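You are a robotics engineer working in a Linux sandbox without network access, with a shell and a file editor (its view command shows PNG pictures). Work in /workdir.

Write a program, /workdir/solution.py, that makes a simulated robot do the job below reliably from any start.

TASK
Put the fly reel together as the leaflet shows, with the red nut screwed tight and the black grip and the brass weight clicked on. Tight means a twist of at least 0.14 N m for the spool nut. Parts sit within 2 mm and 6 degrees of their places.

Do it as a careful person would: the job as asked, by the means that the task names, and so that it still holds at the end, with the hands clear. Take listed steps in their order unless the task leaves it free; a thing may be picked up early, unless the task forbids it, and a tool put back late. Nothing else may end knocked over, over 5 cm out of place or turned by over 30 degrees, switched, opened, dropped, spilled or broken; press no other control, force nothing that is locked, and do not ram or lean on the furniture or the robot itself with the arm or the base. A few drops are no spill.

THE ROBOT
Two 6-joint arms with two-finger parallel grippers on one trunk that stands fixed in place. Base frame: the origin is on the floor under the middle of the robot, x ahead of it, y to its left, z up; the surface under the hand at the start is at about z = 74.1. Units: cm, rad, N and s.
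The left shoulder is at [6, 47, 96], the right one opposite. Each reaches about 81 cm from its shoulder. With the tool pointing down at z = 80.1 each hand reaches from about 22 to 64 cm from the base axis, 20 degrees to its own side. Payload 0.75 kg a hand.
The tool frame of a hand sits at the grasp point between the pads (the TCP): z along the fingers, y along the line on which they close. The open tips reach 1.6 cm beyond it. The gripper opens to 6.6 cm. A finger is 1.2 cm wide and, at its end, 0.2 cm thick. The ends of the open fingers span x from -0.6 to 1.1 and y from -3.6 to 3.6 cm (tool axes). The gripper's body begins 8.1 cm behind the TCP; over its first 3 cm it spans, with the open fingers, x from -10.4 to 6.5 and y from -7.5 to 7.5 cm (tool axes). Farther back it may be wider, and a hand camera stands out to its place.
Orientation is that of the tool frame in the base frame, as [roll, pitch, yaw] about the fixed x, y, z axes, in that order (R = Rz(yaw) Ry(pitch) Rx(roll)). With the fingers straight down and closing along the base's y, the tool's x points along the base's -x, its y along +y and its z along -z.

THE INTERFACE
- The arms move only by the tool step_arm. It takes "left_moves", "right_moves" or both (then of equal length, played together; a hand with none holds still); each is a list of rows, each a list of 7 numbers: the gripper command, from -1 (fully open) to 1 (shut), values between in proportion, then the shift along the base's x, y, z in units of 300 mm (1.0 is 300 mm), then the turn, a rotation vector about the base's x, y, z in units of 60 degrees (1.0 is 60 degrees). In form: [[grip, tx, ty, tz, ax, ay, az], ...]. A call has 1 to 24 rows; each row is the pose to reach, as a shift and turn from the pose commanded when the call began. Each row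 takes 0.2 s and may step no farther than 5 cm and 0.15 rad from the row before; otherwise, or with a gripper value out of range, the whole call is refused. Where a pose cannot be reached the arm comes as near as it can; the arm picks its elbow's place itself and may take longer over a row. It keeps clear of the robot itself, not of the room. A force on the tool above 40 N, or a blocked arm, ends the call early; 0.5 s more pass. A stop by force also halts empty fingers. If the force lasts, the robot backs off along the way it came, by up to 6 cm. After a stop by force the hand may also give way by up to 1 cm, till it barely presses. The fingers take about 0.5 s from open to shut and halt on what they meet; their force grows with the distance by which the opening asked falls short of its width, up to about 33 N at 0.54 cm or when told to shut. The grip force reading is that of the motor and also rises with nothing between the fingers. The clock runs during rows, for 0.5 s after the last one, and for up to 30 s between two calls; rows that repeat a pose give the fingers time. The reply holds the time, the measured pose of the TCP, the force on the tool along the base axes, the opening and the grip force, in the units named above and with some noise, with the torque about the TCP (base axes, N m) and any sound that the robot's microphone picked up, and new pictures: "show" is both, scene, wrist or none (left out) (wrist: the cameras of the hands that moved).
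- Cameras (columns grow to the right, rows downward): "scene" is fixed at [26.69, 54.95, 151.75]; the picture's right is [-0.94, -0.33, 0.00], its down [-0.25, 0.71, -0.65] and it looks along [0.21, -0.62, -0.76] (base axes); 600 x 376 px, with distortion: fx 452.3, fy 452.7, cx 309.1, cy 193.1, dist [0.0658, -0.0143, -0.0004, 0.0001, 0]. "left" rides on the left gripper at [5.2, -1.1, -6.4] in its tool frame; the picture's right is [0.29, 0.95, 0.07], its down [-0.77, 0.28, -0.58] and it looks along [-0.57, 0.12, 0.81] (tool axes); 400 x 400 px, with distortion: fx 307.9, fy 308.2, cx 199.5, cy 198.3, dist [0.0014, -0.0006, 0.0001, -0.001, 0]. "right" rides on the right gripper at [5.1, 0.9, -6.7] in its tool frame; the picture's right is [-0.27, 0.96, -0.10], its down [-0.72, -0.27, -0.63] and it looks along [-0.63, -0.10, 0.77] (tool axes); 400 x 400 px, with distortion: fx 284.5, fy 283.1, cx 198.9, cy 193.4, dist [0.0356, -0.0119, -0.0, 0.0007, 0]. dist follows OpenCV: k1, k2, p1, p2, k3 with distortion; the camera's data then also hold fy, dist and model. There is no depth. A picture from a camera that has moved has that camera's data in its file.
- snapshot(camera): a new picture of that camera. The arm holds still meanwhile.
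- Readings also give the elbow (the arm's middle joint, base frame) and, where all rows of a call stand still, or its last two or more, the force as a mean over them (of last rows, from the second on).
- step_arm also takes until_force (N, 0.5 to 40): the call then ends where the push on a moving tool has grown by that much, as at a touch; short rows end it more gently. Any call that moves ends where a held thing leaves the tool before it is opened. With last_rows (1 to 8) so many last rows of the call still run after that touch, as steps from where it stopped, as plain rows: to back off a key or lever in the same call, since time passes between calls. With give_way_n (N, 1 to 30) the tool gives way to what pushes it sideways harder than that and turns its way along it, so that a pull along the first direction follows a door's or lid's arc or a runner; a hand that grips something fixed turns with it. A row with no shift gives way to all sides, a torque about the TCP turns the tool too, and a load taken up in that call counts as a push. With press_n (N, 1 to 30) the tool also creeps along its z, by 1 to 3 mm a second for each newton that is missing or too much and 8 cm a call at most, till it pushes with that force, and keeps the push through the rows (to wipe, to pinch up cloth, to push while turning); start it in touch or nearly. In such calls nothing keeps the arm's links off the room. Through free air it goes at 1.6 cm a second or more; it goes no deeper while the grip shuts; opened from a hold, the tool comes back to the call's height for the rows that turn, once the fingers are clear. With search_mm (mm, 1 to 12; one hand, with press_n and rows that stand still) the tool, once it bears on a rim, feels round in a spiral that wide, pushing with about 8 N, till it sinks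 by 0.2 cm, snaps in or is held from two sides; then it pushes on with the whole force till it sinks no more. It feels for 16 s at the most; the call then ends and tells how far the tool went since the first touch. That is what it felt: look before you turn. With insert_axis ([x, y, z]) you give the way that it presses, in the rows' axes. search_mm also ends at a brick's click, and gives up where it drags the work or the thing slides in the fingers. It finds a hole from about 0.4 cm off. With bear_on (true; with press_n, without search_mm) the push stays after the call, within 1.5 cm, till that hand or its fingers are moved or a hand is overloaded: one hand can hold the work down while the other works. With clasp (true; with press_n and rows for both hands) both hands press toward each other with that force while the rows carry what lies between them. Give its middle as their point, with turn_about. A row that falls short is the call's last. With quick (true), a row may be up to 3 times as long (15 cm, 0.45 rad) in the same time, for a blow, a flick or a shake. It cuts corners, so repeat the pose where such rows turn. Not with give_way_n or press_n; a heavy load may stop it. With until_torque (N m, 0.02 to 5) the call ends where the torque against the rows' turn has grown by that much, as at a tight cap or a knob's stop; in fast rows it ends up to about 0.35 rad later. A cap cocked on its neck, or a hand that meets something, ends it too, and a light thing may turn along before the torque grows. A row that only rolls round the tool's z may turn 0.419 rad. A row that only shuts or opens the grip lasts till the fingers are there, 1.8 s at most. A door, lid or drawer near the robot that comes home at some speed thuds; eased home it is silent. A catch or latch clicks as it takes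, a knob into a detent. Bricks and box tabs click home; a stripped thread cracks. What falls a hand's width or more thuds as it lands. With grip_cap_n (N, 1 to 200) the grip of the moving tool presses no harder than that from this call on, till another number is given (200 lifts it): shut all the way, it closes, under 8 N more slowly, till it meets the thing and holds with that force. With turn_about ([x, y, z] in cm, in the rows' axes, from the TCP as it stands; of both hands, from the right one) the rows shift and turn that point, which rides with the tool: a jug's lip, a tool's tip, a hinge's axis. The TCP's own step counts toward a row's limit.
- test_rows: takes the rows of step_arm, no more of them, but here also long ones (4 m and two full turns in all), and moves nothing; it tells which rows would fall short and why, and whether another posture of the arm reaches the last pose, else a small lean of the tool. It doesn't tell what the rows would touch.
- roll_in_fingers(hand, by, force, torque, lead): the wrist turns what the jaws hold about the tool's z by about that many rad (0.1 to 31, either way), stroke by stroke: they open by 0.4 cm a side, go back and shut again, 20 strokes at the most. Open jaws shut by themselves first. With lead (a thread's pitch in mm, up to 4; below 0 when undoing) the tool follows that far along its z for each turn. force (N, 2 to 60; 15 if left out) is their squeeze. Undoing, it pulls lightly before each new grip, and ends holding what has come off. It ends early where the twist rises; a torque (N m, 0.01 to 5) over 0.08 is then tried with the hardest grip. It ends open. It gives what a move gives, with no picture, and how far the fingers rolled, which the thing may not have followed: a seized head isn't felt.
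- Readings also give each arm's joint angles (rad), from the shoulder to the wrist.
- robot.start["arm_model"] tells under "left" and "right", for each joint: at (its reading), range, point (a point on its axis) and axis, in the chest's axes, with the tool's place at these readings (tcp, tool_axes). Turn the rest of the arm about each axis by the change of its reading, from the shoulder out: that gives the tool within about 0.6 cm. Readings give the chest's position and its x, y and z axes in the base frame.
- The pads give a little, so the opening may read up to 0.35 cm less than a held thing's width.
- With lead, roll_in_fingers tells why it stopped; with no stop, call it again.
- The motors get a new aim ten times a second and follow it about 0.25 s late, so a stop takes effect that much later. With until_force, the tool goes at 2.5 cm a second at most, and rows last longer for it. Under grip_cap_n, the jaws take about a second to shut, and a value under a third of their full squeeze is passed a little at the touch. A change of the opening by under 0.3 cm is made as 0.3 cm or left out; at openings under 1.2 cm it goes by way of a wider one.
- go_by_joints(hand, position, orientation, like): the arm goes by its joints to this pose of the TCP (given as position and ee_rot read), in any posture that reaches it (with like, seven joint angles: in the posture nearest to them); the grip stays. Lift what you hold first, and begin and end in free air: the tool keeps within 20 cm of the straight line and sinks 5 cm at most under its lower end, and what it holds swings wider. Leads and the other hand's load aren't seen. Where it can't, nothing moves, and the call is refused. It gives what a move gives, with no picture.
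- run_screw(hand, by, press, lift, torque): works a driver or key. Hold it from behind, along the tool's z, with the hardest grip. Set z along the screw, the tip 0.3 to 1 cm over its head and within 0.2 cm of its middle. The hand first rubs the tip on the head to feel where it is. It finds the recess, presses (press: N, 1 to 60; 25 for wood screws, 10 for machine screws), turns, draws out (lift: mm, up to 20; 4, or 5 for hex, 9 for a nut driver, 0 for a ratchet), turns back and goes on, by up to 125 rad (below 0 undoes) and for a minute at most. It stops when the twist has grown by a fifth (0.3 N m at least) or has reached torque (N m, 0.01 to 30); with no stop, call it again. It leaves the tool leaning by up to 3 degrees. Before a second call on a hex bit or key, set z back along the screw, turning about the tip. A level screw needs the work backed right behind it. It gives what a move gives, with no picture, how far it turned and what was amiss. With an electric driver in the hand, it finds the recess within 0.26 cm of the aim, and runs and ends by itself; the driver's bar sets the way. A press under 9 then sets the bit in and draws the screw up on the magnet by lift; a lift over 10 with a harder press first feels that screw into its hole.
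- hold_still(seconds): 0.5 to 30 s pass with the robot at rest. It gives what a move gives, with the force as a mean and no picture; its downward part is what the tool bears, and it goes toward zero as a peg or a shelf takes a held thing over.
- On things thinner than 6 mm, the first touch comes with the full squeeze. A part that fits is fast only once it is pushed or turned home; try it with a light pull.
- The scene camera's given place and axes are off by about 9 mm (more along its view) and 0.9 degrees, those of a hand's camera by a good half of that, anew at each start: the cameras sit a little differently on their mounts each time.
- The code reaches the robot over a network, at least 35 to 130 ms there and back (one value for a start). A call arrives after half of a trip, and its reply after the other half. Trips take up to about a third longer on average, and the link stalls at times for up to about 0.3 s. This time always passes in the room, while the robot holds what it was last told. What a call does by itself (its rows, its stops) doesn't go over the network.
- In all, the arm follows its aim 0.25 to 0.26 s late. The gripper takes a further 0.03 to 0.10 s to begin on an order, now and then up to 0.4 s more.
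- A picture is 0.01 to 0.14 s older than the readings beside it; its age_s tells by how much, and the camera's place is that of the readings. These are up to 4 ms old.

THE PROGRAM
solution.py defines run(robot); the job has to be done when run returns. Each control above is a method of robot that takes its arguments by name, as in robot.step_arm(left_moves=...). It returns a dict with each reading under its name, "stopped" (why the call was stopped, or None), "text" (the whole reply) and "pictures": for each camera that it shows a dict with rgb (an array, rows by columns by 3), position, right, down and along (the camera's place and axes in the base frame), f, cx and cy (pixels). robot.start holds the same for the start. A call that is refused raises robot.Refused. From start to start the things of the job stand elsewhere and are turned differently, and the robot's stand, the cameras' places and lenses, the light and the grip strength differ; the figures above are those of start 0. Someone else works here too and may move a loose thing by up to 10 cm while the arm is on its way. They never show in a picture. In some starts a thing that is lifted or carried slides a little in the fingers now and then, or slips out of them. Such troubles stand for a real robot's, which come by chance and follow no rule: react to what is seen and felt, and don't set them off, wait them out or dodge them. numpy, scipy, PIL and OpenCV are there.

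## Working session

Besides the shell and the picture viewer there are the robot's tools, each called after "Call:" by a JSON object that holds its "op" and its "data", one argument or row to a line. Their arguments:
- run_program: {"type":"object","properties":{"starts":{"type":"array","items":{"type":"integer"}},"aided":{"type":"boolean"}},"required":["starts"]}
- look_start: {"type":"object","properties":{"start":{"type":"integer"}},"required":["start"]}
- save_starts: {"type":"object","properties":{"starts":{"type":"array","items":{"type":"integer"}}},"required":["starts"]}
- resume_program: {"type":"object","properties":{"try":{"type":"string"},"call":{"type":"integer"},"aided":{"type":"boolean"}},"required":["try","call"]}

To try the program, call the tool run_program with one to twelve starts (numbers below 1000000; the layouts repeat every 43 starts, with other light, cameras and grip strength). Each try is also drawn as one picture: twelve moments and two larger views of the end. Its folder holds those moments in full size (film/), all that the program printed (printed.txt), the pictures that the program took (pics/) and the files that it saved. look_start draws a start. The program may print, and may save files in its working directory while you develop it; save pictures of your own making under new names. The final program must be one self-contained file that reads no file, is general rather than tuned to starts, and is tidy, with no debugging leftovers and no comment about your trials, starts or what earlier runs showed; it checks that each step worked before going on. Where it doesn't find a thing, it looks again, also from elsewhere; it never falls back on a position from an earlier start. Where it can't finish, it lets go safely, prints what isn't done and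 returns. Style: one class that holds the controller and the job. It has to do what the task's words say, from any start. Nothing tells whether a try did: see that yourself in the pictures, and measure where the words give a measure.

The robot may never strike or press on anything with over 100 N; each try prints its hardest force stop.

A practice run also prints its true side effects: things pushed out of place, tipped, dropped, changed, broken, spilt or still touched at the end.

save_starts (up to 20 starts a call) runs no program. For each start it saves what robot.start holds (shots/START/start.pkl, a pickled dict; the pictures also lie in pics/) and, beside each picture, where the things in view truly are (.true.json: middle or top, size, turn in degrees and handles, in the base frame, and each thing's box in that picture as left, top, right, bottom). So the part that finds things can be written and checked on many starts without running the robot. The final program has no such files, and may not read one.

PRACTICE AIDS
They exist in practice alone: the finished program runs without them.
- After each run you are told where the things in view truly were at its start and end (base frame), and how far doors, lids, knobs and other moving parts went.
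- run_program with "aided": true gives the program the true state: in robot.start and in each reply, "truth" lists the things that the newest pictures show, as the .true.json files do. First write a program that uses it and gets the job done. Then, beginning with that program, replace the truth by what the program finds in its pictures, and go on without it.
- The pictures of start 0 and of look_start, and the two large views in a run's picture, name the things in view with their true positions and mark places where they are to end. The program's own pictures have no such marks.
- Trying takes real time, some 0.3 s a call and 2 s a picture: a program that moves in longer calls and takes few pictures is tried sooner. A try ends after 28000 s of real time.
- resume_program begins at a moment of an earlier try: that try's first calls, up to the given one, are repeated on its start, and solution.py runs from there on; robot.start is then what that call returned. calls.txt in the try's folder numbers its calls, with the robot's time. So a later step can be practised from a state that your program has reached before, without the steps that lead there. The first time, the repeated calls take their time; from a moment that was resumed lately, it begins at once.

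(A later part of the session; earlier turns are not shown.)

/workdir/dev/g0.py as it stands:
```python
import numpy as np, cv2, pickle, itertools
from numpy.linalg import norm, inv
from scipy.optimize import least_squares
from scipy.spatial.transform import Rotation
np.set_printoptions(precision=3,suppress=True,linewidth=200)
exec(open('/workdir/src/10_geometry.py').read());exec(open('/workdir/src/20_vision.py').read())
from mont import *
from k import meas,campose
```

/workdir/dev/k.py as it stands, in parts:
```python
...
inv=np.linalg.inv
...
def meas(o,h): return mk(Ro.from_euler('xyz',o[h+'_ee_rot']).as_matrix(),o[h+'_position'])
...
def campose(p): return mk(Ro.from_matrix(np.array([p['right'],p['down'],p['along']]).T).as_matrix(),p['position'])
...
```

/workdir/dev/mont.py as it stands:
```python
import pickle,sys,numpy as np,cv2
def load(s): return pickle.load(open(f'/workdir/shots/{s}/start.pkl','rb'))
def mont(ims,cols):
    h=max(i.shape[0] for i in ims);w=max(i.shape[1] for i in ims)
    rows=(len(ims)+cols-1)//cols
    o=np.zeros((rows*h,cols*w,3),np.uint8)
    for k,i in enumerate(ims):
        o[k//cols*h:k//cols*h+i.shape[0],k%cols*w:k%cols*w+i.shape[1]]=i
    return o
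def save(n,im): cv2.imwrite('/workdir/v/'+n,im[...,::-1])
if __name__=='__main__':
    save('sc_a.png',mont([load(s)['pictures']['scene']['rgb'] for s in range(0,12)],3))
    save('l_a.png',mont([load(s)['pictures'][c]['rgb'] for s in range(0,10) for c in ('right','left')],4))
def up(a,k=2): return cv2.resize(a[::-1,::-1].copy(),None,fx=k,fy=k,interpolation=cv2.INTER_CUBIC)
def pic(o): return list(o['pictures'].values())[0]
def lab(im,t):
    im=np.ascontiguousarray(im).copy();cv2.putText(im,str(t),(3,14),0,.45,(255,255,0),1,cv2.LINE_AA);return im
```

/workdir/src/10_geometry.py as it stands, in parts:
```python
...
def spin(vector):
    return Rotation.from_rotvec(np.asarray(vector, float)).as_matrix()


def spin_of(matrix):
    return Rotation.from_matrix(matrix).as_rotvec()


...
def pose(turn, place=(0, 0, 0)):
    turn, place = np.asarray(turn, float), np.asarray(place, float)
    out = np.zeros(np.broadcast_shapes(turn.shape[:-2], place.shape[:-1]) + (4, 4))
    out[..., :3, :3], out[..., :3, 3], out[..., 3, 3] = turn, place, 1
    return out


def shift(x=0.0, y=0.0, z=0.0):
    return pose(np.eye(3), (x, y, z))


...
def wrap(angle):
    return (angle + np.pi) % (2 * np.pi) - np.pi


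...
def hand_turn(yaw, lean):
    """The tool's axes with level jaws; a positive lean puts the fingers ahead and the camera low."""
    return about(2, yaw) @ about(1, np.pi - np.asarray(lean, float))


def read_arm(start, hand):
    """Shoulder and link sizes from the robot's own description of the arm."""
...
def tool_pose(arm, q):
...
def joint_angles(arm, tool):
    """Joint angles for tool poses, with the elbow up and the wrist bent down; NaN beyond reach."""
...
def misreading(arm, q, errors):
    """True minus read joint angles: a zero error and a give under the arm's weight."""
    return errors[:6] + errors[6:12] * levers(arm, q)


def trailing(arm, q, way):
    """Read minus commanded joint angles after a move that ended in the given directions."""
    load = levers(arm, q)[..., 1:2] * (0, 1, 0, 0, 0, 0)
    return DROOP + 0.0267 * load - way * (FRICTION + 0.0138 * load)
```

View /workdir/start0/pics/000_scene.png

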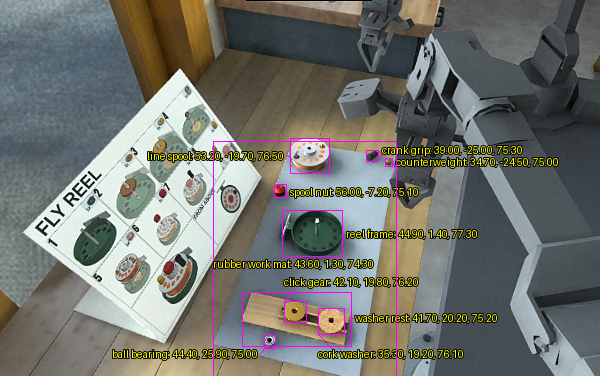

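View /workdir/v/l_a.png

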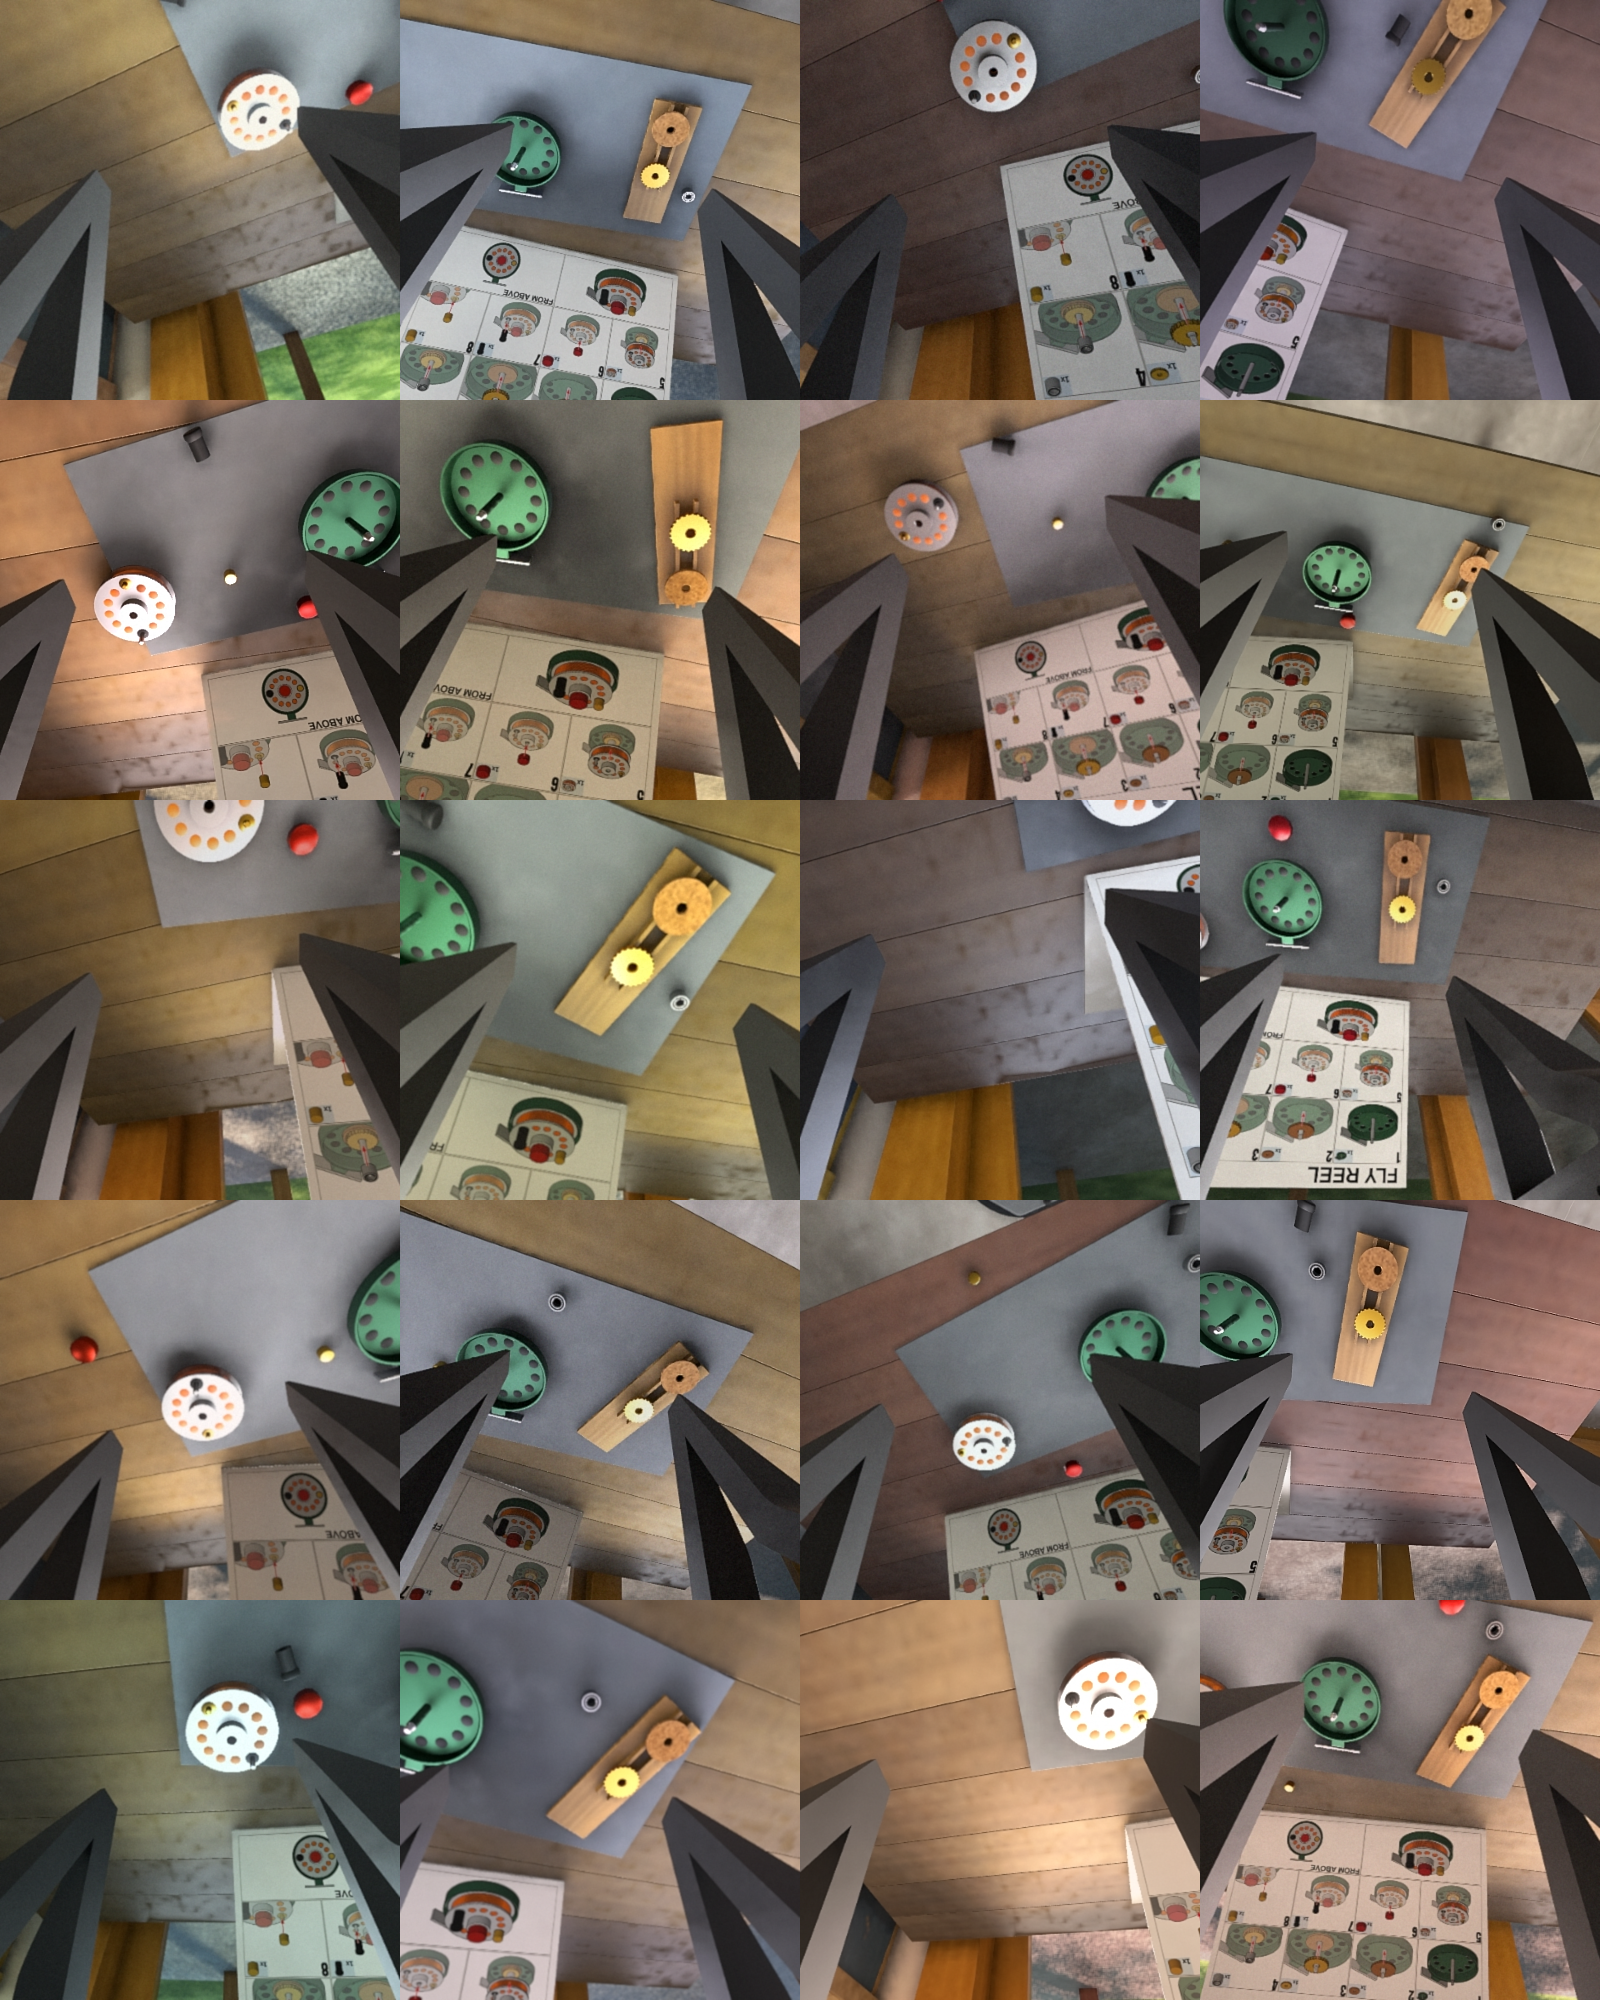

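View /workdir/v/sc_a.png

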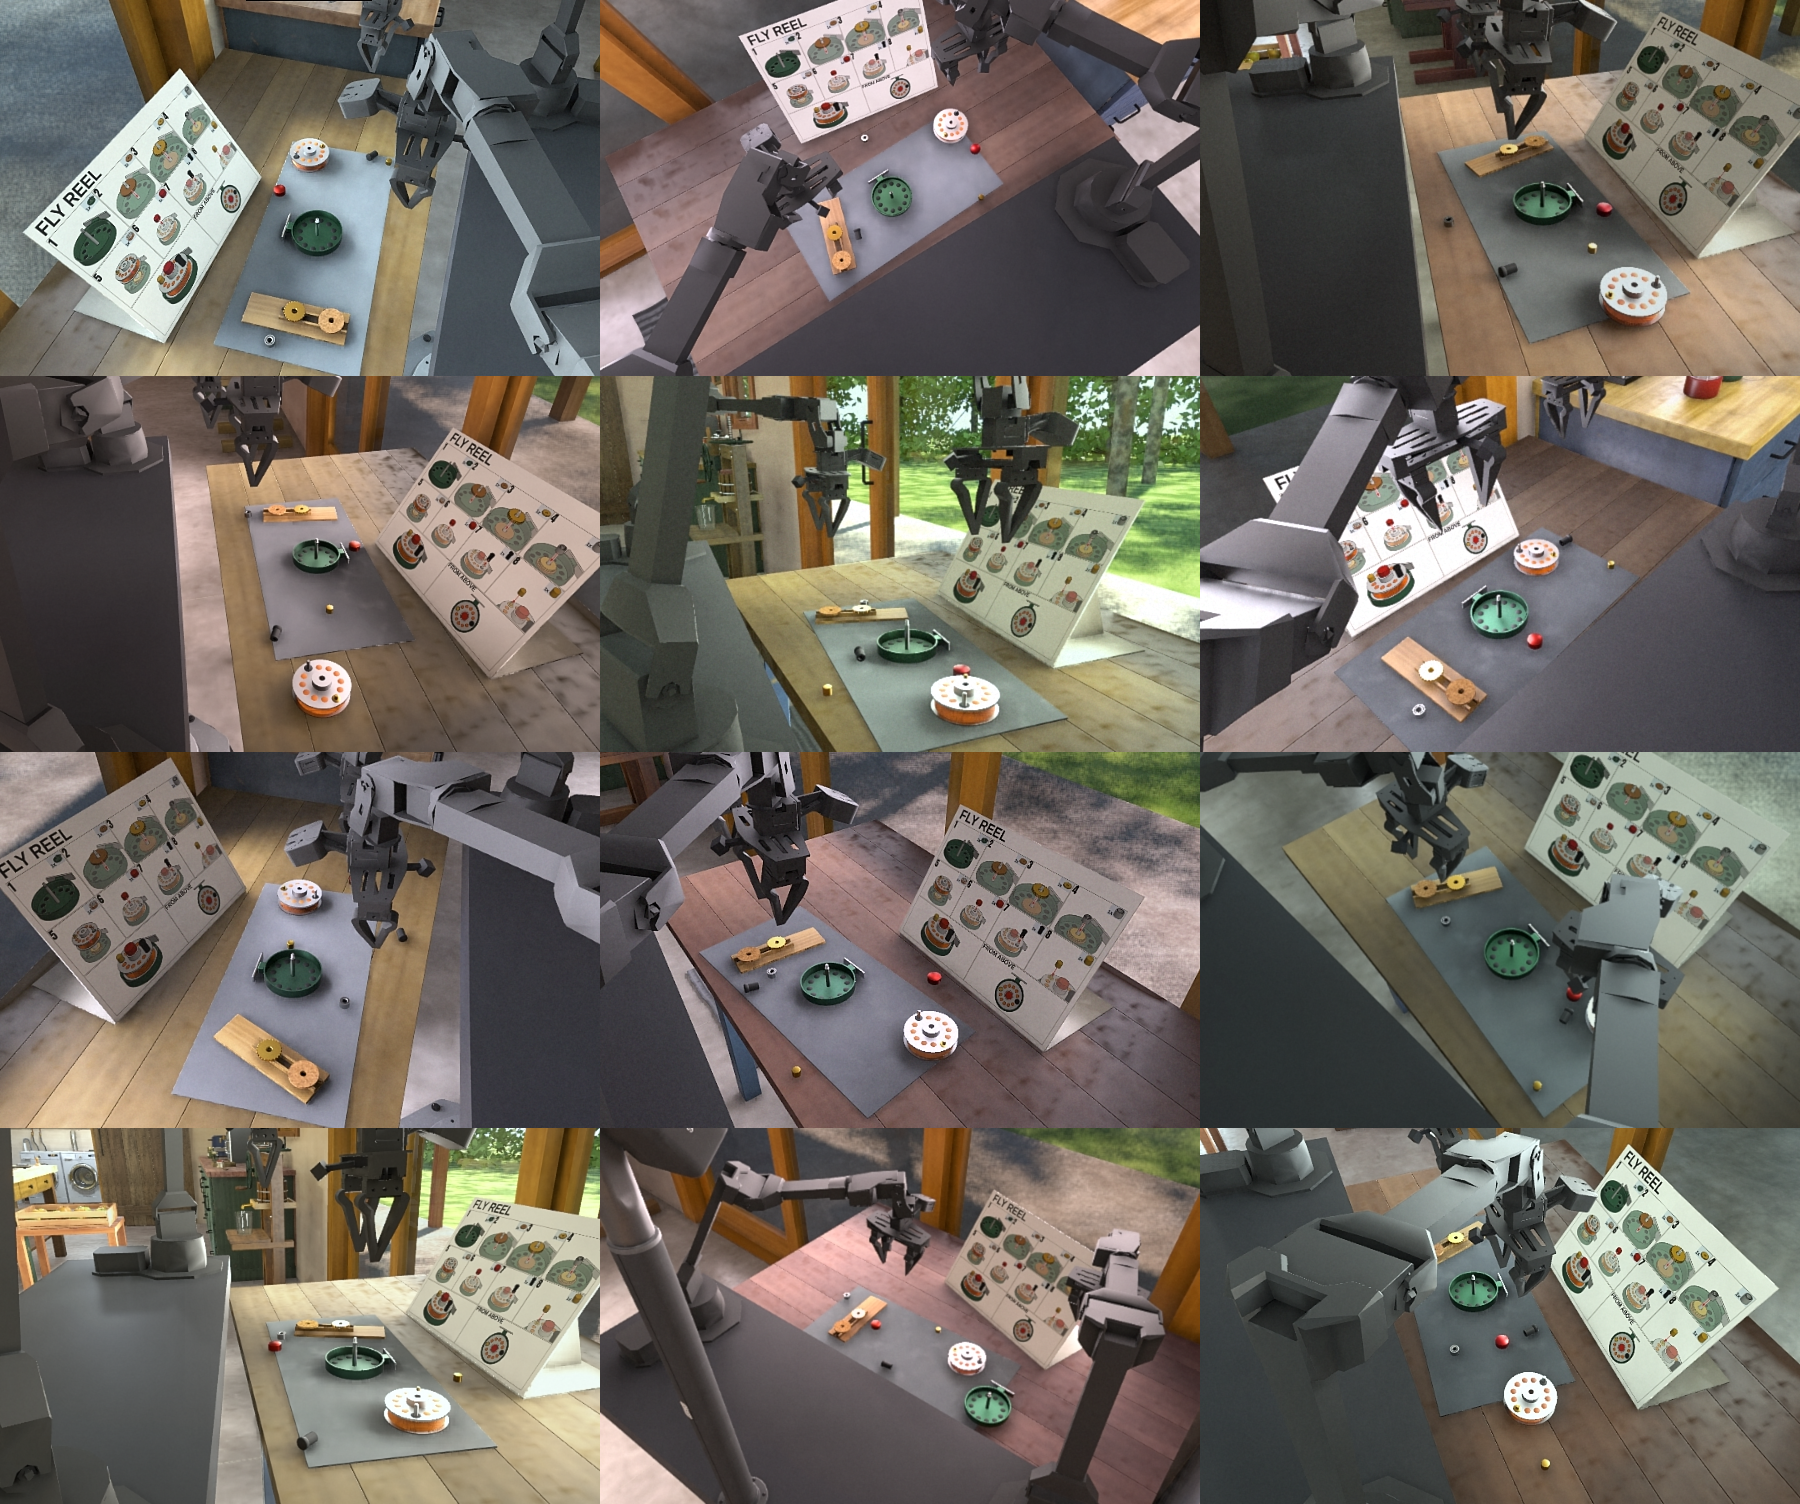

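```bash
cd /workdir && cat > /tmp/t.py <<'E'
import json,glob,numpy as np
names=['reel frame','cork washer','click gear','ball bearing','line spool','spool nut','crank grip','counterweight','rubber work mat']
for s in range(40):
    T={}
    for f in glob.glob(f'shots/{s}/pics/*.true.json'):
        d=json.load(open(f)); d=d if isinstance(d,list) else d.get('things',d)
        for t in d:T[t['name']]=t
    if s==0: print(T.keys(), T['reel frame'])
    lf=[k for k in T if 'leaf' in k or 'sheet' in k]
    print('%2d'%s,' '.join('%s(%2.0f,%3.0f)'%(n.split()[-1][:2],*T[n]['centre'][:2]) if n in T else n.split()[-1][:2]+'(  ,   )' for n in names+lf), T['rubber work mat']['yaw'], [T[k]['yaw'] for k in lf])
E
python /tmp/t.py
```

```text
dict_keys(['reel frame', 'cork washer', 'click gear', 'ball bearing', 'line spool', 'spool nut', 'crank grip', 'counterweight', 'washer rest', 'rubber work mat']) {'name': 'reel frame', 'centre': [44.9, 1.4, 77.3], 'size': [10.6, 12.1, 5.8], 'yaw': -84.0, 'tilt': 0, 'foot_top_z': [74.4, 80.3], 'box': [91, 111, 162, 197]}
 0 fr(45,  1) wa(35, 19) ge(42, 20) be(44, 26) sp(53,-20) nu(56, -7) gr(39,-25) co(35,-24) ma(44,  1) -84.0 []
 1 fr(36, -7) wa(27, 12) ge(34, 10) be(53, -9) sp(44,-31) nu(35,-33) gr(31,  6) co(22,-27) ma(34, -7) le(68,-15) -87.0 [-96.0]
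 2 fr(42,  1) wa(46, 22) ge(39, 20) be(24,  1) sp(48,-24) nu(52, -3) gr(31,-14) co(46,-12) ma(41,  1) le(69,  4) -83.0 [-84.0]
 3 fr(48,  3) wa(43, 24) ge(49, 23) be(36, 26) sp(38,-31) nu(58,  5) gr(34,-18) co(45,-14) ma(47,  3) -93.0 []
 4 fr(45,-11) wa(37, 11) ge(43,  9) be(46, 15) sp(44,-31) nu(48,-22) gr(36,-10) co(28,-18) ma(44,-10) le(74, -6) -94.0 [-92.0]
 5 fr(36, -8) wa(28,  8) ge(34,  9) be(30, 14) sp(41,-25) nu(27, -8) gr(41,-34) co(29,-34) ma(35, -8) le(60, -8) -88.0 [-91.0]
 6 fr(47,  3) wa(40, 23) ge(46, 21) be(36,  7) sp(50,-19) nu(40,-29) gr(28,-13) co(49, -5) ma(46,  3) le(77, -2) -89.0 [-104.0]
 7 fr(44, -3) wa(33, 12) ge(39, 13) be(35,  5) sp(53,-25) nu(63,-12) gr(30,  3) co(30,-19) ma(43, -4) -78.0 []
 8 fr(44,-10) wa(42, 14) ge(47, 11) be(39,  6) sp(46,-31) nu(45,-23) gr(40,-25) co(27,-29) ma(42, -9) le(73,-14) -101.0 [-95.0]
 9 fr(42,  4) wa(35, 23) ge(42, 22) be(29, 20) sp(46,-14) nu(27, 14) gr(29,-19) co(57, -3) ma(40,  4) -87.0 []
10 fr(31,-24) wa(30, 21) ge(37, 20) be(41, 29) sp(40,-12) nu(37, 14) gr(27,  3) co(46, -0) ma(35,  3) le(66,-13) -90.0 [-110.0]
11 fr(37,  0) wa(33, 16) ge(39, 18) be(28,-13) sp(37,-28) nu(37,-14) gr(44,-14) co(34,-40) ma(36,  0) le(65,-17) -96.0 [-94.0]
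12 fr(45,-16) wa(33,  4) ge(40,  4) be(44, 17) sp(55,-34) nu(35,-17) gr(31,-14) co(47,-42) ma(44,-17) -78.0 []
13 fr(41, -2) wa(45, 20) ge(39, 16) be(28, 23) sp(47,-23) nu(30,-27) gr(30, -4) co(39,-19) ma(40, -2) le(72, -4) -83.0 [-101.0]
14 fr(46, 12) wa(40, 28) ge(47, 29) be(64,  8) sp(46, -7) nu(43,-23) gr(31,-10) co(34, -7) ma(45, 12) -97.0 []
15 fr(44, -1) wa(53, 18) ge(46, 19) be(37,-10) sp(40,-27) nu(54,  0) gr(33,-16) co(53,-22) ma(43, -0) -94.0 []
16 fr(46,  4) wa(35, 21) ge(42, 20) be(33, -6) sp(48,-25) nu(33, -9) gr(55,  1) co(57,-12) ma(45,  4) -87.0 []
17 fr(36,  3) wa(39, 23) ge(33, 20) be(45,  6) sp(43,-11) nu(48,  2) gr(21,  1) co(48,-16) ma(35,  3) le(65, -2) -79.0 [-84.0]
18 fr(43,-13) wa(36,  5) ge(42,  4) be(50, 11) sp(47,-37) nu(30,-27) gr(36,-21) co(30,-12) ma(42,-13) -92.0 []
19 fr(43,  4) wa(46, 24) ge(39, 24) be(41, 18) sp(37,-25) nu(53,  5) gr(31, -9) co(42,-11) ma(42,  3) -82.0 []
20 fr(43, -5) wa(37, 14) ge(44, 13) be(51,  6) sp(47,-27) nu(38,-29) gr(29,-31) co(58, -7) ma(41, -5) le(72, -4) -92.0 [-91.0]
21 fr(49, -4) wa(42, 16) ge(48, 16) be(36, 19) sp(57,-21) nu(34,-38) gr(45,-23) co(51,-34) ma(48, -4) -87.0 []
22 fr(38, -2) wa(31, 19) ge(37, 17) be(20, -2) sp(42,-23) nu(42,  8) gr(41,-33) co(52, -3) ma(36, -2) le(65,-14) -88.0 [-92.0]
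23 fr(40,-13) wa(48,  2) ge(42,  4) be(46, 11) sp(38,-40) nu(28,-16) gr(26,-25) co(26,-36) ma(39,-13) le(65,-26) -100.0 [-92.0]
24 fr(42, 11) wa(40, 30) ge(47, 29) be(39, 39) sp(41, -7) nu(26, -4) gr(49, -6) co(30,  8) ma(40, 12) le(72, -3) -103.0 [-103.0]
25 fr(46,  5) wa(50, 23) ge(44, 23) be(58,  3) sp(39,-21) nu(57,-18) gr(32,  2) co(32,  8) ma(45,  5) -89.0 []
26 fr(40, -9) wa(46,  6) ge(40,  8) be(55,-10) sp(45,-26) nu(27, -8) gr(30,  2) co(34,-24) ma(39, -9) le(72,-12) -89.0 [-86.0]
27 fr(45,  7) wa(40, 29) ge(47, 28) be(56,  9) sp(45,-12) nu(32, 17) gr(31,-14) co(62, -4) ma(43,  7) -96.0 []
28 fr(40,  7) wa(31, 26) ge(38, 26) be(45, 27) sp(47, -8) nu(54,-10) gr(31, -7) co(38, -7) ma(39,  7) le(65, 26) -85.0 [-92.0]
29 fr(45,-11) wa(43, 10) ge(49,  9) be(52,  1) sp(45,-35) nu(37,-42) gr(29,-28) co(50,-31) ma(44,-11) le(72,-29) -102.0 [-101.0]
30 fr(38, -6) wa(28, 12) ge(34, 14) be(21,  2) sp(45,-23) nu(32,-32) gr(41,-30) co(27,-10) ma(37, -7) le(66,  7) -83.0 [-81.0]
31 fr(49,  0) wa(41, 18) ge(48, 19) be(38, 22) sp(56,-19) nu(38,-25) gr(45,-11) co(52,-34) ma(47,  0) -86.0 []
32 fr(43,-11) wa(33,  9) ge(39, 10) be(46,  4) sp(38,-42) nu(33,-24) gr(50,  4) co(54, -3) ma(42,-11) le(73,-13) -83.0 [-72.0]
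33 fr(41,-14) wa(31,  3) ge(38,  6) be(29, -1) sp(52,-34) nu(52,-16) gr(32,-28) co(28,-16) ma(40,-15) -80.0 []
34 fr(44, -6) wa(34, 12) ge(41, 12) be(46, 18) sp(40,-31) nu(49,-31) gr(55,  1) co(54, -6) ma(43, -6) le(71, -2) -86.0 [-82.0]
35 fr(52, -0) wa(46, 19) ge(52, 18) be(57, 10) sp(50,-16) nu(38, -8) gr(38,-19) co(51,-25) ma(51, -0) -90.0 []
36 fr(33, -3) wa(27, 19) ge(33, 17) be(37, 22) sp(31,-20) nu(20,-11) gr(43,-19) co(  ,   ) ma(32, -3) le(62,-19) -93.0 [-83.0]
37 fr(48,  2) wa(51, 23) ge(46, 20) be(34, 23) sp(57,-20) nu(60, -8) gr(34, -3) co(57, 10) ma(46,  2) -87.0 []
38 fr(54,  2) wa(43, 18) ge(50, 19) be(42, 27) sp(57,-23) nu(65,-12) gr(39, 15) co(52,-36) ma(52,  1) -81.0 []
39 fr(39,  0) wa(31, 19) ge(38, 19) be(39, 15) sp(44,-22) nu(28, -1) gr(50,  6) co(57,-10) ma(38,  0) le(71, -1) -90.0 [-101.0]
```

```bash
cd /workdir
cat > src/00_head.py <<'E'
"""Puts a fly reel together with two arms, guided by the cameras on their hands (cm, rad, N)."""

import itertools

import cv2
import numpy as np
from numpy.linalg import inv, norm
from scipy.optimize import least_squares
from scipy.spatial.transform import Rotation

HANDS = ("left", "right")
DROOP = np.array([0, -1.4, 6.3, 0, 0, 0]) / 1000            # steady lag of each joint
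FRICTION = np.array([2.8, 7.5, 8, 3.6, 4.5, 3.4]) / 1000    # lag against the way it last moved
STIFFNESS = np.array([43, 265, 227, 10.4, 37, 10.4]) * 100  # N cm per rad


E
python - <<'E'
import pickle,numpy as np
np.set_printoptions(precision=5,suppress=True,linewidth=200)
E,W,PAR=pickle.load(open('/tmp/a7.pkl','rb'))
print({h:np.round(E[h],5).tolist() for h in E});print(PAR)
for n in W:print(n,W[n][:3,3])
S=pickle.load(open('/workdir/shots/5/start.pkl','rb'))
print(S['arm_model']['left']['range']); print([k for k in S])
import sys;sys.path.insert(0,'/workdir/dev')
from g0 import *
print(read_arm(S,'left'))
M=np.array([[ (inv(meas(load(s),h))@campose(load(s)['pictures'][h]))[:3,2:].T.ravel() for h in('left','right')] for s in range(40)]).reshape(-1,6)
print(M.min(0),M.max(0),M.mean(0))
E
```

```text
{'left': [0.01711, -0.03354, 0.0135, -0.06885, -0.004, 0.02876, -0.0, 0.00764, 0.00067, -0.00093, -0.0283, 0.0, 0.09881, -0.57372, -0.85061, 0.00167, -0.00117, 0.00191], 'right': [-0.01285, -0.00781, 0.01641, 0.03067, -0.01985, -0.01553, 0.0, 0.00382, -0.0009, -0.00126, 0.00223, 0.0, 0.12795, 0.67637, 0.69885, 0.0043, 0.00147, -0.00072]}
{'reel frame': array([3.69485, 0.58495, 0.17814, 1.77909, 5.07083, 0.38851, 4.71865, 0.31226]), 'line spool': array([3.09745, 0.53003, 2.29106, 1.60098, 3.42982, 0.48432, 3.60145, 0.28862, 0.72252, 0.73467, 3.10676, 0.2352 ]), 'cork washer': array([2.3121 , 0.40411, 0.35182]), 'click gear': array([1.82178, 0.52507, 0.25435]), 'ball bearing': array([0.87394, 0.50201, 1.10636, 0.5882 , 0.70863]), 'spool nut': array([1.32598, 1.1891 ]), 'counterweight': array([0.67826, 1.25286, 0.64325])}
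reel frame [35.5112  -8.0472  74.60468]
line spool [ 41.40064 -24.62341  74.41663]
cork washer [27.61096  7.91971 76.15238]
click gear [34.0953   8.76308 76.21612]
ball bearing [30.18777 14.244   74.60874]
spool nut [26.62761 -8.06365 74.4313 ]
counterweight [ 28.95509 -33.92597  74.26575]
[[-3.05433, 3.05433], [-1.81514, 1.22173], [0.0, 0.0], [0.03491, 3.10669], [-3.05433, 3.05433], [-1.8326, 2.19911], [-3.05433, 3.05433]]
['stopped', 'text', 'time_s', 'left_position', 'left_ee_rot', 'left_contact_force', 'left_moment', 'left_grip_width', 'left_gripper_force', 'left_joint angles', 'left_elbow', 'right_position', 'right_ee_rot', 'right_contact_force', 'right_moment', 'right_grip_width', 'right_gripper_force', 'right_joint angles', 'right_elbow', 'chest position', 'chest axes', 'pictures', 'arm_model']
{'shoulder': array([ 5.99, 46.99, 95.99]), 'upper': np.float64(30.58729965197974), 'crook': np.float64(0.19598484760952217), 'fore': np.float64(30.001923271683765), 'hand': np.float64(19.97205297409358), 'range': array([[-3.054,  3.054],
       [-1.815,  1.222],
       [ 0.035,  3.107],
       [-3.054,  3.054],
       [-1.833,  2.199],
       [-3.054,  3.054]])}
[-0.647 -0.229  0.747  4.505 -1.89  -6.884] [-0.501  0.235  0.849  5.703  1.927 -6.22 ] [-0.58  -0.     0.798  5.025 -0.004 -6.532]
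```

```bash
cd /workdir && cat > dev/m.py <<'E'
import pickle
np.set_printoptions(precision=2,suppress=True,linewidth=200)
def read_tool(reply, hand):
    return pose(Rotation.from_euler("xyz", reply[hand + "_ee_rot"]).as_matrix(), reply[hand + "_position"])
def between(start, end, share):
    share = np.asarray(share, float)[..., None]
    turn = spin(share * spin_of(end[:3, :3] @ start[:3, :3].T)) @ start[:3, :3]
    return pose(turn, start[:3, 3] + share * (end - start)[:3, 3])
def yielding(arm, q):
    """How far each joint's aim has to lie beyond it for each newton that the tool pushes down."""
    sink = tool_pose(arm, q)[2, 3] - tool_pose(arm, q + 1e-4 * np.eye(6))[:, 2, 3]
    return sink / 1e-4 / STIFFNESS
def extra(o): return [l for l in o['text'].split('\n') if not l.startswith(('left_','right_','chest','time_s','left joints','right joints','stops so far'))]
class M:
    def __init__(s,robot,E):
        s.robot=robot;s.reply=robot.start;s.log=[s.reply];s.errors=E
        S=robot.start
        s.arm={h:{'shoulder':np.array([6,47*sg,96.]),'upper':30.587,'crook':.196,'fore':30.,'hand':19.97,'range':np.array([[-3.054,3.054],[-1.815,1.222],[.035,3.107],[-3.054,3.054],[-1.833,2.199],[-3.054,3.054]])} for h,sg in zip(HANDS,(1,-1))}
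        s.aim={h:read_tool(S,h) for h in HANDS};s.jaws={h:(-1 if S[h+'_gripper_force']<5 else 1) for h in HANDS};s.tag='';s.T={};s.take(S,'left')
    def take(s,o,h):
        o['hand']=h;o['tag']=s.tag;o['cmd']=s.aim[h].copy();s.reply=o;s.log.append(o)
        for t in o.get('truth') or []:s.T[t['name']]=t
        if extra(o):print(len(s.log)-1,s.tag,extra(o))
        return o
    def read(s,h): return joint_angles(s.arm[h],read_tool(s.reply,h))
    def joints(s,h): q=s.read(h);return q+misreading(s.arm[h],q,s.errors[h])
    def tool(s,h): return tool_pose(s.arm[h],s.joints(h))
    def sync(s,h):
        q=s.read(h);T=tool_pose(s.arm[h],q-trailing(s.arm[h],q,0));s.aim[h]=T
        s.take(s.robot.go_by_joints(hand=h,position=T[:3,3].tolist(),orientation=Rotation.from_matrix(T[:3,:3]).as_euler('xyz').tolist(),like=list(s.reply[h+'_joint angles'])),h)
    def send(s,h,aims,**k):
        out=[];P=s.aim[h]
        for G in aims:
            m=int(max(norm(G[:3,3]-P[:3,3])/4.5,norm(spin_of(G[:3,:3]@P[:3,:3].T))/.145))+1
            out+=list(between(P,G,np.arange(1,m+1)/m));P=G
        while out:
            now,out=out[:24],out[24:];C=s.aim[h]
            rows=[[s.jaws[h],*((T[:3,3]-C[:3,3])/30),*(spin_of(T[:3,:3]@C[:3,:3].T)/(np.pi/3))] for T in now]
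            o=s.robot.step_arm(**{h+'_moves':rows},**({} if out else k));s.aim[h]=now[-1]
            if o['stopped'] or 'out of reach' in o['text']: s.aim[h]=read_tool(o,h);out=[]
            s.take(o,h)
        return o
    def follow(s,h,path,push=0,hold=0,**k):
        a=s.arm[h];path=np.array(path);assert np.isfinite(path).all()
        read=path-misreading(a,path,s.errors[h]);way=np.clip(np.diff(np.vstack([s.read(h),read]),axis=0)/.002,-1,1)
        if push: way=way+0;y=yielding(a,read[-1]);way[:,1:3]=np.sign(y[1:3])*[1,0]
        aims=list(tool_pose(a,read-trailing(a,read,way)+push*yielding(a,read[-1])))
        return s.send(h,aims+aims[-1:]*hold,**k)
    def mv(s,h,T,v=2.5,**k):
        C=s.tool(h);n=int(max(norm(T[:3,3]-C[:3,3])/v,norm(spin_of(T[:3,:3]@C[:3,:3].T))/.11))+1
        return s.follow(h,np.linspace(s.joints(h),joint_angles(s.arm[h],T),n+1)[1:],**k)
    def line(s,h,T,v=.7,**k):
        C=s.tool(h);n=int(norm(T[:3,3]-C[:3,3])/v)+1
        return s.follow(h,joint_angles(s.arm[h],between(C,T,np.arange(1,n+1)/n)),**k)
    def grip(s,h,w,**k):
        s.jaws[h]=float(np.clip(1-2*w/6.6,-1,1));return s.send(h,[s.aim[h]]*2,**k)
E
cat > dev/e6.py <<'E'
E5={'left': np.array([0.01711, -0.03354, 0.0135, -0.06885, -0.004, 0.02876, -0.0, 0.00764, 0.00067, -0.00093, -0.0283, 0.0]), 'right': np.array([-0.01285, -0.00781, 0.01641, 0.03067, -0.01985, -0.01553, 0.0, 0.00382, -0.0009, -0.00126, 0.00223, 0.0])}
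def run(robot):
    b=M(robot,E5);T=b.T;rad=np.radians
    foot=lambda n:np.r_[T[n]['centre'][:2],T[n]['foot_top_z'][0]]
    def st(n): t=T[n];return f"{n} {t['centre'][:2]} z{t['foot_top_z']} yaw {t['yaw']} tilt {t['tilt']}"
    def spindle():
        a=rad(T['reel frame']['yaw']);return foot('reel frame')-.75*np.array([-np.sin(a),np.cos(a),0])
    def pick(h,n,R,dz,w,p=None,x=.28):
        b.tag='pick '+n;p=foot(n) if p is None else p
        G=pose(R,p+[0,0,dz])@shift(-x,0,-1.3)
        b.grip(h,w);b.mv(h,shift(z=11)@G);b.line(h,shift(z=3)@G,v=2,show='wrist');b.line(h,G,show='wrist')
        o=b.grip(h,0,show='wrist');print(n,'width',o[h+'_grip_width'],o[h+'_gripper_force'],st(n))
        b.tag='held '+n;b.line(h,shift(z=10)@G,v=1.5,show='wrist')
    def put(h,n,R,tip,depth,off=(0,0,0),step=.3,lim=.25):
        b.tag='put '+n
        d=R@b.tool(h)[:3,:3].T@(b.tool(h)[:3,3]-foot(n))
        b.mv(h,pose(R,tip+d+[0,0,3]));b.line(h,pose(R,tip+d+[0,0,.6]),show='wrist')
        d=b.tool(h)[:3,3]-foot(n);G=pose(R,tip+d+off)
        for z in np.arange(.2,-depth,-step):
            o=b.line(h,shift(z=z)@G,v=.15,show='wrist');e=b.tool(h)[:3,3]-G[:3,3]-[0,0,z]
            print('  %.2f'%z,e,'part-tip',foot(n)-tip,'tilt',T[n]['tilt'],o[h+'_contact_force'])
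            if e[2]>lim:break
        return G
    def leave(h,n,w):
        b.tag='leave '+n;b.line(h,b.tool(h));b.grip(h,w,show='wrist');b.line(h,shift(z=8)@b.tool(h),v=1.5,show='wrist');print('LEFT',st(n),st('reel frame'))
    def press(h,n,fs):
        b.tag='press '+n;G=b.tool(h)
        for f in fs:
            G[2,3]=b.tool(h)[2,3]
            o=b.follow(h,[joint_angles(b.arm[h],G)],push=f,hold=1,show='wrist');print('  push',f,b.tool(h)[:3,3],o[h+'_contact_force'],st(n),T['line spool']['tilt'],T['line spool']['yaw'])
    try:
        for h in HANDS:b.sync(h)
        b.mv('left',pose(hand_turn(0,0),(30,35,98)))
        h='right';R=hand_turn(rad(55),0);p=spindle();pick(h,'reel frame',R,3.9,3,p=p)
        G=pose(R,[35.5,-2.5,p[2]+3.9])@shift(-.28,0,-1.3);b.mv(h,shift(z=3)@G);b.line(h,G,v=.4);leave(h,'reel frame',3)
        b.mv(h,pose(hand_turn(0,0),(35,-35,98)))
        h='left';Rl=hand_turn(rad(-60),rad(15))
        for n,dz,w in(('cork washer',.25,6.2),('click gear',.28,5.2),('ball bearing',.75,3.3)):
            pick(h,n,hand_turn(rad(-5),rad(15)),dz,w);tip=spindle()+[0,0,5.8]
            for off in(.35,.25,.15):
                print('offset',off);G=put(h,n,Rl,tip,.8,off=off*Rl[:,1]);b.line(h,shift(z=2)@G,show='wrist')
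            put(h,n,Rl,spindle()+[0,0,5.8],6.3,step=.4);leave(h,n,w-.5)
        b.mv(h,pose(hand_turn(0,0),(30,35,98)))
        h='right';n='line spool';a=rad(T[n]['yaw']);y=wrap(2*(a-.5))/2+.5
        pick(h,n,hand_turn(y,0),2.9,4.5);y2=y+wrap(2*(rad(T['reel frame']['yaw'])-a+y-1))/2-y+1;print('yaws',y,y2)
        put(h,n,hand_turn(y2,0),spindle()+[0,0,5.8],6,step=.4);leave(h,n,4.2)
        print('NUT at',len(b.log)-2)
        n='spool nut';pick(h,n,R,.75,4.5,x=0);put(h,n,R,spindle()+[0,0,5.8],1.5,step=.2);press(h,n,[5])
        print('ROLL at',len(b.log)-2)
        for k in range(5):
            o=b.take(robot.roll_in_fingers(hand=h,by=6.28,force=20,lead=1.0,torque=.2),h);b.aim[h]=read_tool(o,h)
            b.take(robot.snapshot(camera=h),h);print(b.tool(h)[:3,3],b.joints(h),st(n),st('line spool'),st('reel frame'))
            if o['stopped']:break
    finally:
        pickle.dump(b.log,open('log.pkl','wb'))
E
cat src/00_head.py src/10_geometry.py dev/m.py dev/e6.py > solution.py; python -c "import solution"
```

```text
(no output)
```

Call:
{"op": "run_program", "data": {
  "starts": [5],
  "aided": true
}}

```text
start 5: the program crashed; ended at 242 s after 149 calls; force stops 0; side effects: reel nut is still touched; picture: runs/010_start5/film.png
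truly, at the start (base frame, cm): reel frame middle [36.2, -8.0, 77.5], turned -88.0 degrees; cork washer middle [27.6, 7.9, 76.3], turned -78.0 degrees; click gear middle [34.1, 8.7, 76.4], turned -85.0 degrees; ball bearing middle [30.2, 14.2, 75.2], turned -7.0 degrees; line spool middle [41.4, -24.6, 76.7], turned 32.0 degrees; spool nut middle [26.6, -8.1, 75.3], turned -52.0 degrees; crank grip middle [40.9, -33.7, 75.4], turned 83.0 degrees; counterweight middle [29.0, -34.0, 75.2], turned -147.0 degrees; washer rest middle [34.1, 8.7, 75.4], turned 95.0 degrees; rubber work mat middle [35.0, -8.1, 74.5], turned -88.0 degrees; fly reel leaflet middle [60.5, -7.9, 87.6], turned -91.0 degrees
truly, at the end (base frame, cm): reel frame middle [36.2, -2.4, 77.5], turned -88.0 degrees; cork washer middle [35.5, -2.4, 75.2], turned -133.0 degrees; click gear middle [35.5, -2.5, 75.7], turned -132.0 degrees; ball bearing middle [35.4, -2.4, 78.5], turned -129.0 degrees; line spool middle [35.5, -2.3, 80.1], turned 2.0 degrees; spool nut middle [36.6, -3.2, 82.2], turned 156.0 degrees; crank grip middle [41.2, -33.7, 75.4], turned 5.0 degrees; counterweight middle [29.0, -34.0, 75.2], turned -147.0 degrees; rubber work mat middle [35.0, -8.1, 74.5], turned -88.0 degrees; washer rest middle [34.1, 8.7, 75.4], turned 95.0 degrees; fly reel leaflet middle [60.5, -7.9, 87.6], turned -91.0 degrees
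-0.01] part-tip [0.05 0.13 0.2 ] tilt 0 [-7.1, 13.1, 3.1]
  -0.10 [ 0.03 -0.    0.16] part-tip [0.15 0.03 0.1 ] tilt 0 [-3.1, 2.9, 3.2]
  -0.40 [ 0.06 -0.05  0.29] part-tip [ 0.15  0.03 -0.1 ] tilt 0 [0.9, -2.2, 5.1]
  0.20 [-0.07 -0.09  0.3 ] part-tip [-0.05 -0.07  0.4 ] tilt 0 [-0.4, -1.6, 4.2]
LEFT ball bearing [35.4, -2.4] z[79.1, 80.6] yaw -63.0 tilt 8 reel frame [36.2, -2.4] z[74.6, 80.4] yaw -88.0 tilt 0
line spool width 3.0 33.2 line spool [41.4, -24.6] z[74.6, 78.8] yaw 32.0 tilt 0
yaws 0.5585053606381853 1.6057029118347832
  0.20 [0.   0.1  0.21] part-tip [0.05 0.13 0.4 ] tilt 0 [-8.3, -12.7, -0.1]
  -0.20 [0.   0.04 0.18] part-tip [0.05 0.03 0.  ] tilt 0 [2.8, 3.5, 3.4]
  -0.60 [-0.05  0.02  0.32] part-tip [-0.05  0.03 -0.3 ] tilt 1 [3.0, 5.4, 10.9]
LEFT line spool [35.2, -2.5] z[78.3, 84.2] yaw 97.0 tilt 9 reel frame [36.2, -2.4] z[74.6, 80.4] yaw -88.0 tilt 0
NUT at 137
spool nut width 2.55 32.8 spool nut [26.6, -8.1] z[74.6, 76.0] yaw -52.0 tilt 0
  0.20 [0.62 0.32 1.52] part-tip [0.65 0.33 1.6 ] tilt 5 [-1.0, -6.0, 13.6]
  push 5 [36.14 -2.06 84.  ] [-4.3, -7.7, 8.0] spool nut [36.1, -2.1] z[82.0, 83.7] yaw -53.0 tilt 5 5 97.0
ROLL at 147
149 press spool nut ['fingers rolled: 2.67', 'strokes: 5', 'stopped: the arm has no room for the strokes']
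150 press spool nut ['taken']
Traceback (most recent call last):
  File "solution.py", line 248, in run
    b.take(robot.snapshot(camera=h),h);print(b.tool(h)[:3,3],b.joints(h),st(n),st('line spool'),st('reel frame'))
                                             ~~~~~~^^^
  File "solution.py", line 167, in tool
    def tool(s,h): return tool_pose(s.arm[h],s.joints(h))
                                             ~~~~~~~~^^^
  File "solution.py", line 166, in joints
    def joints(s,h): q=s.read(h);return q+misreading(s.arm[h],q,s.errors[h])
                       ~~~~~~^^^
  File "solution.py", line 165, in read
    def read(s,h): return joint_angles(s.arm[h],read_tool(s.reply,h))
                                                ~~~~~~~~~^^^^^^^^^^^
  File "solution.py", line 144, in read_tool
    return pose(Rotation.from_euler("xyz", reply[hand + "_ee_rot"]).as_matrix(), reply[hand + "_position"])
                                           ~~~~~^^^^^^^^^^^^^^^^^^
KeyError: 'right_ee_rot'
```

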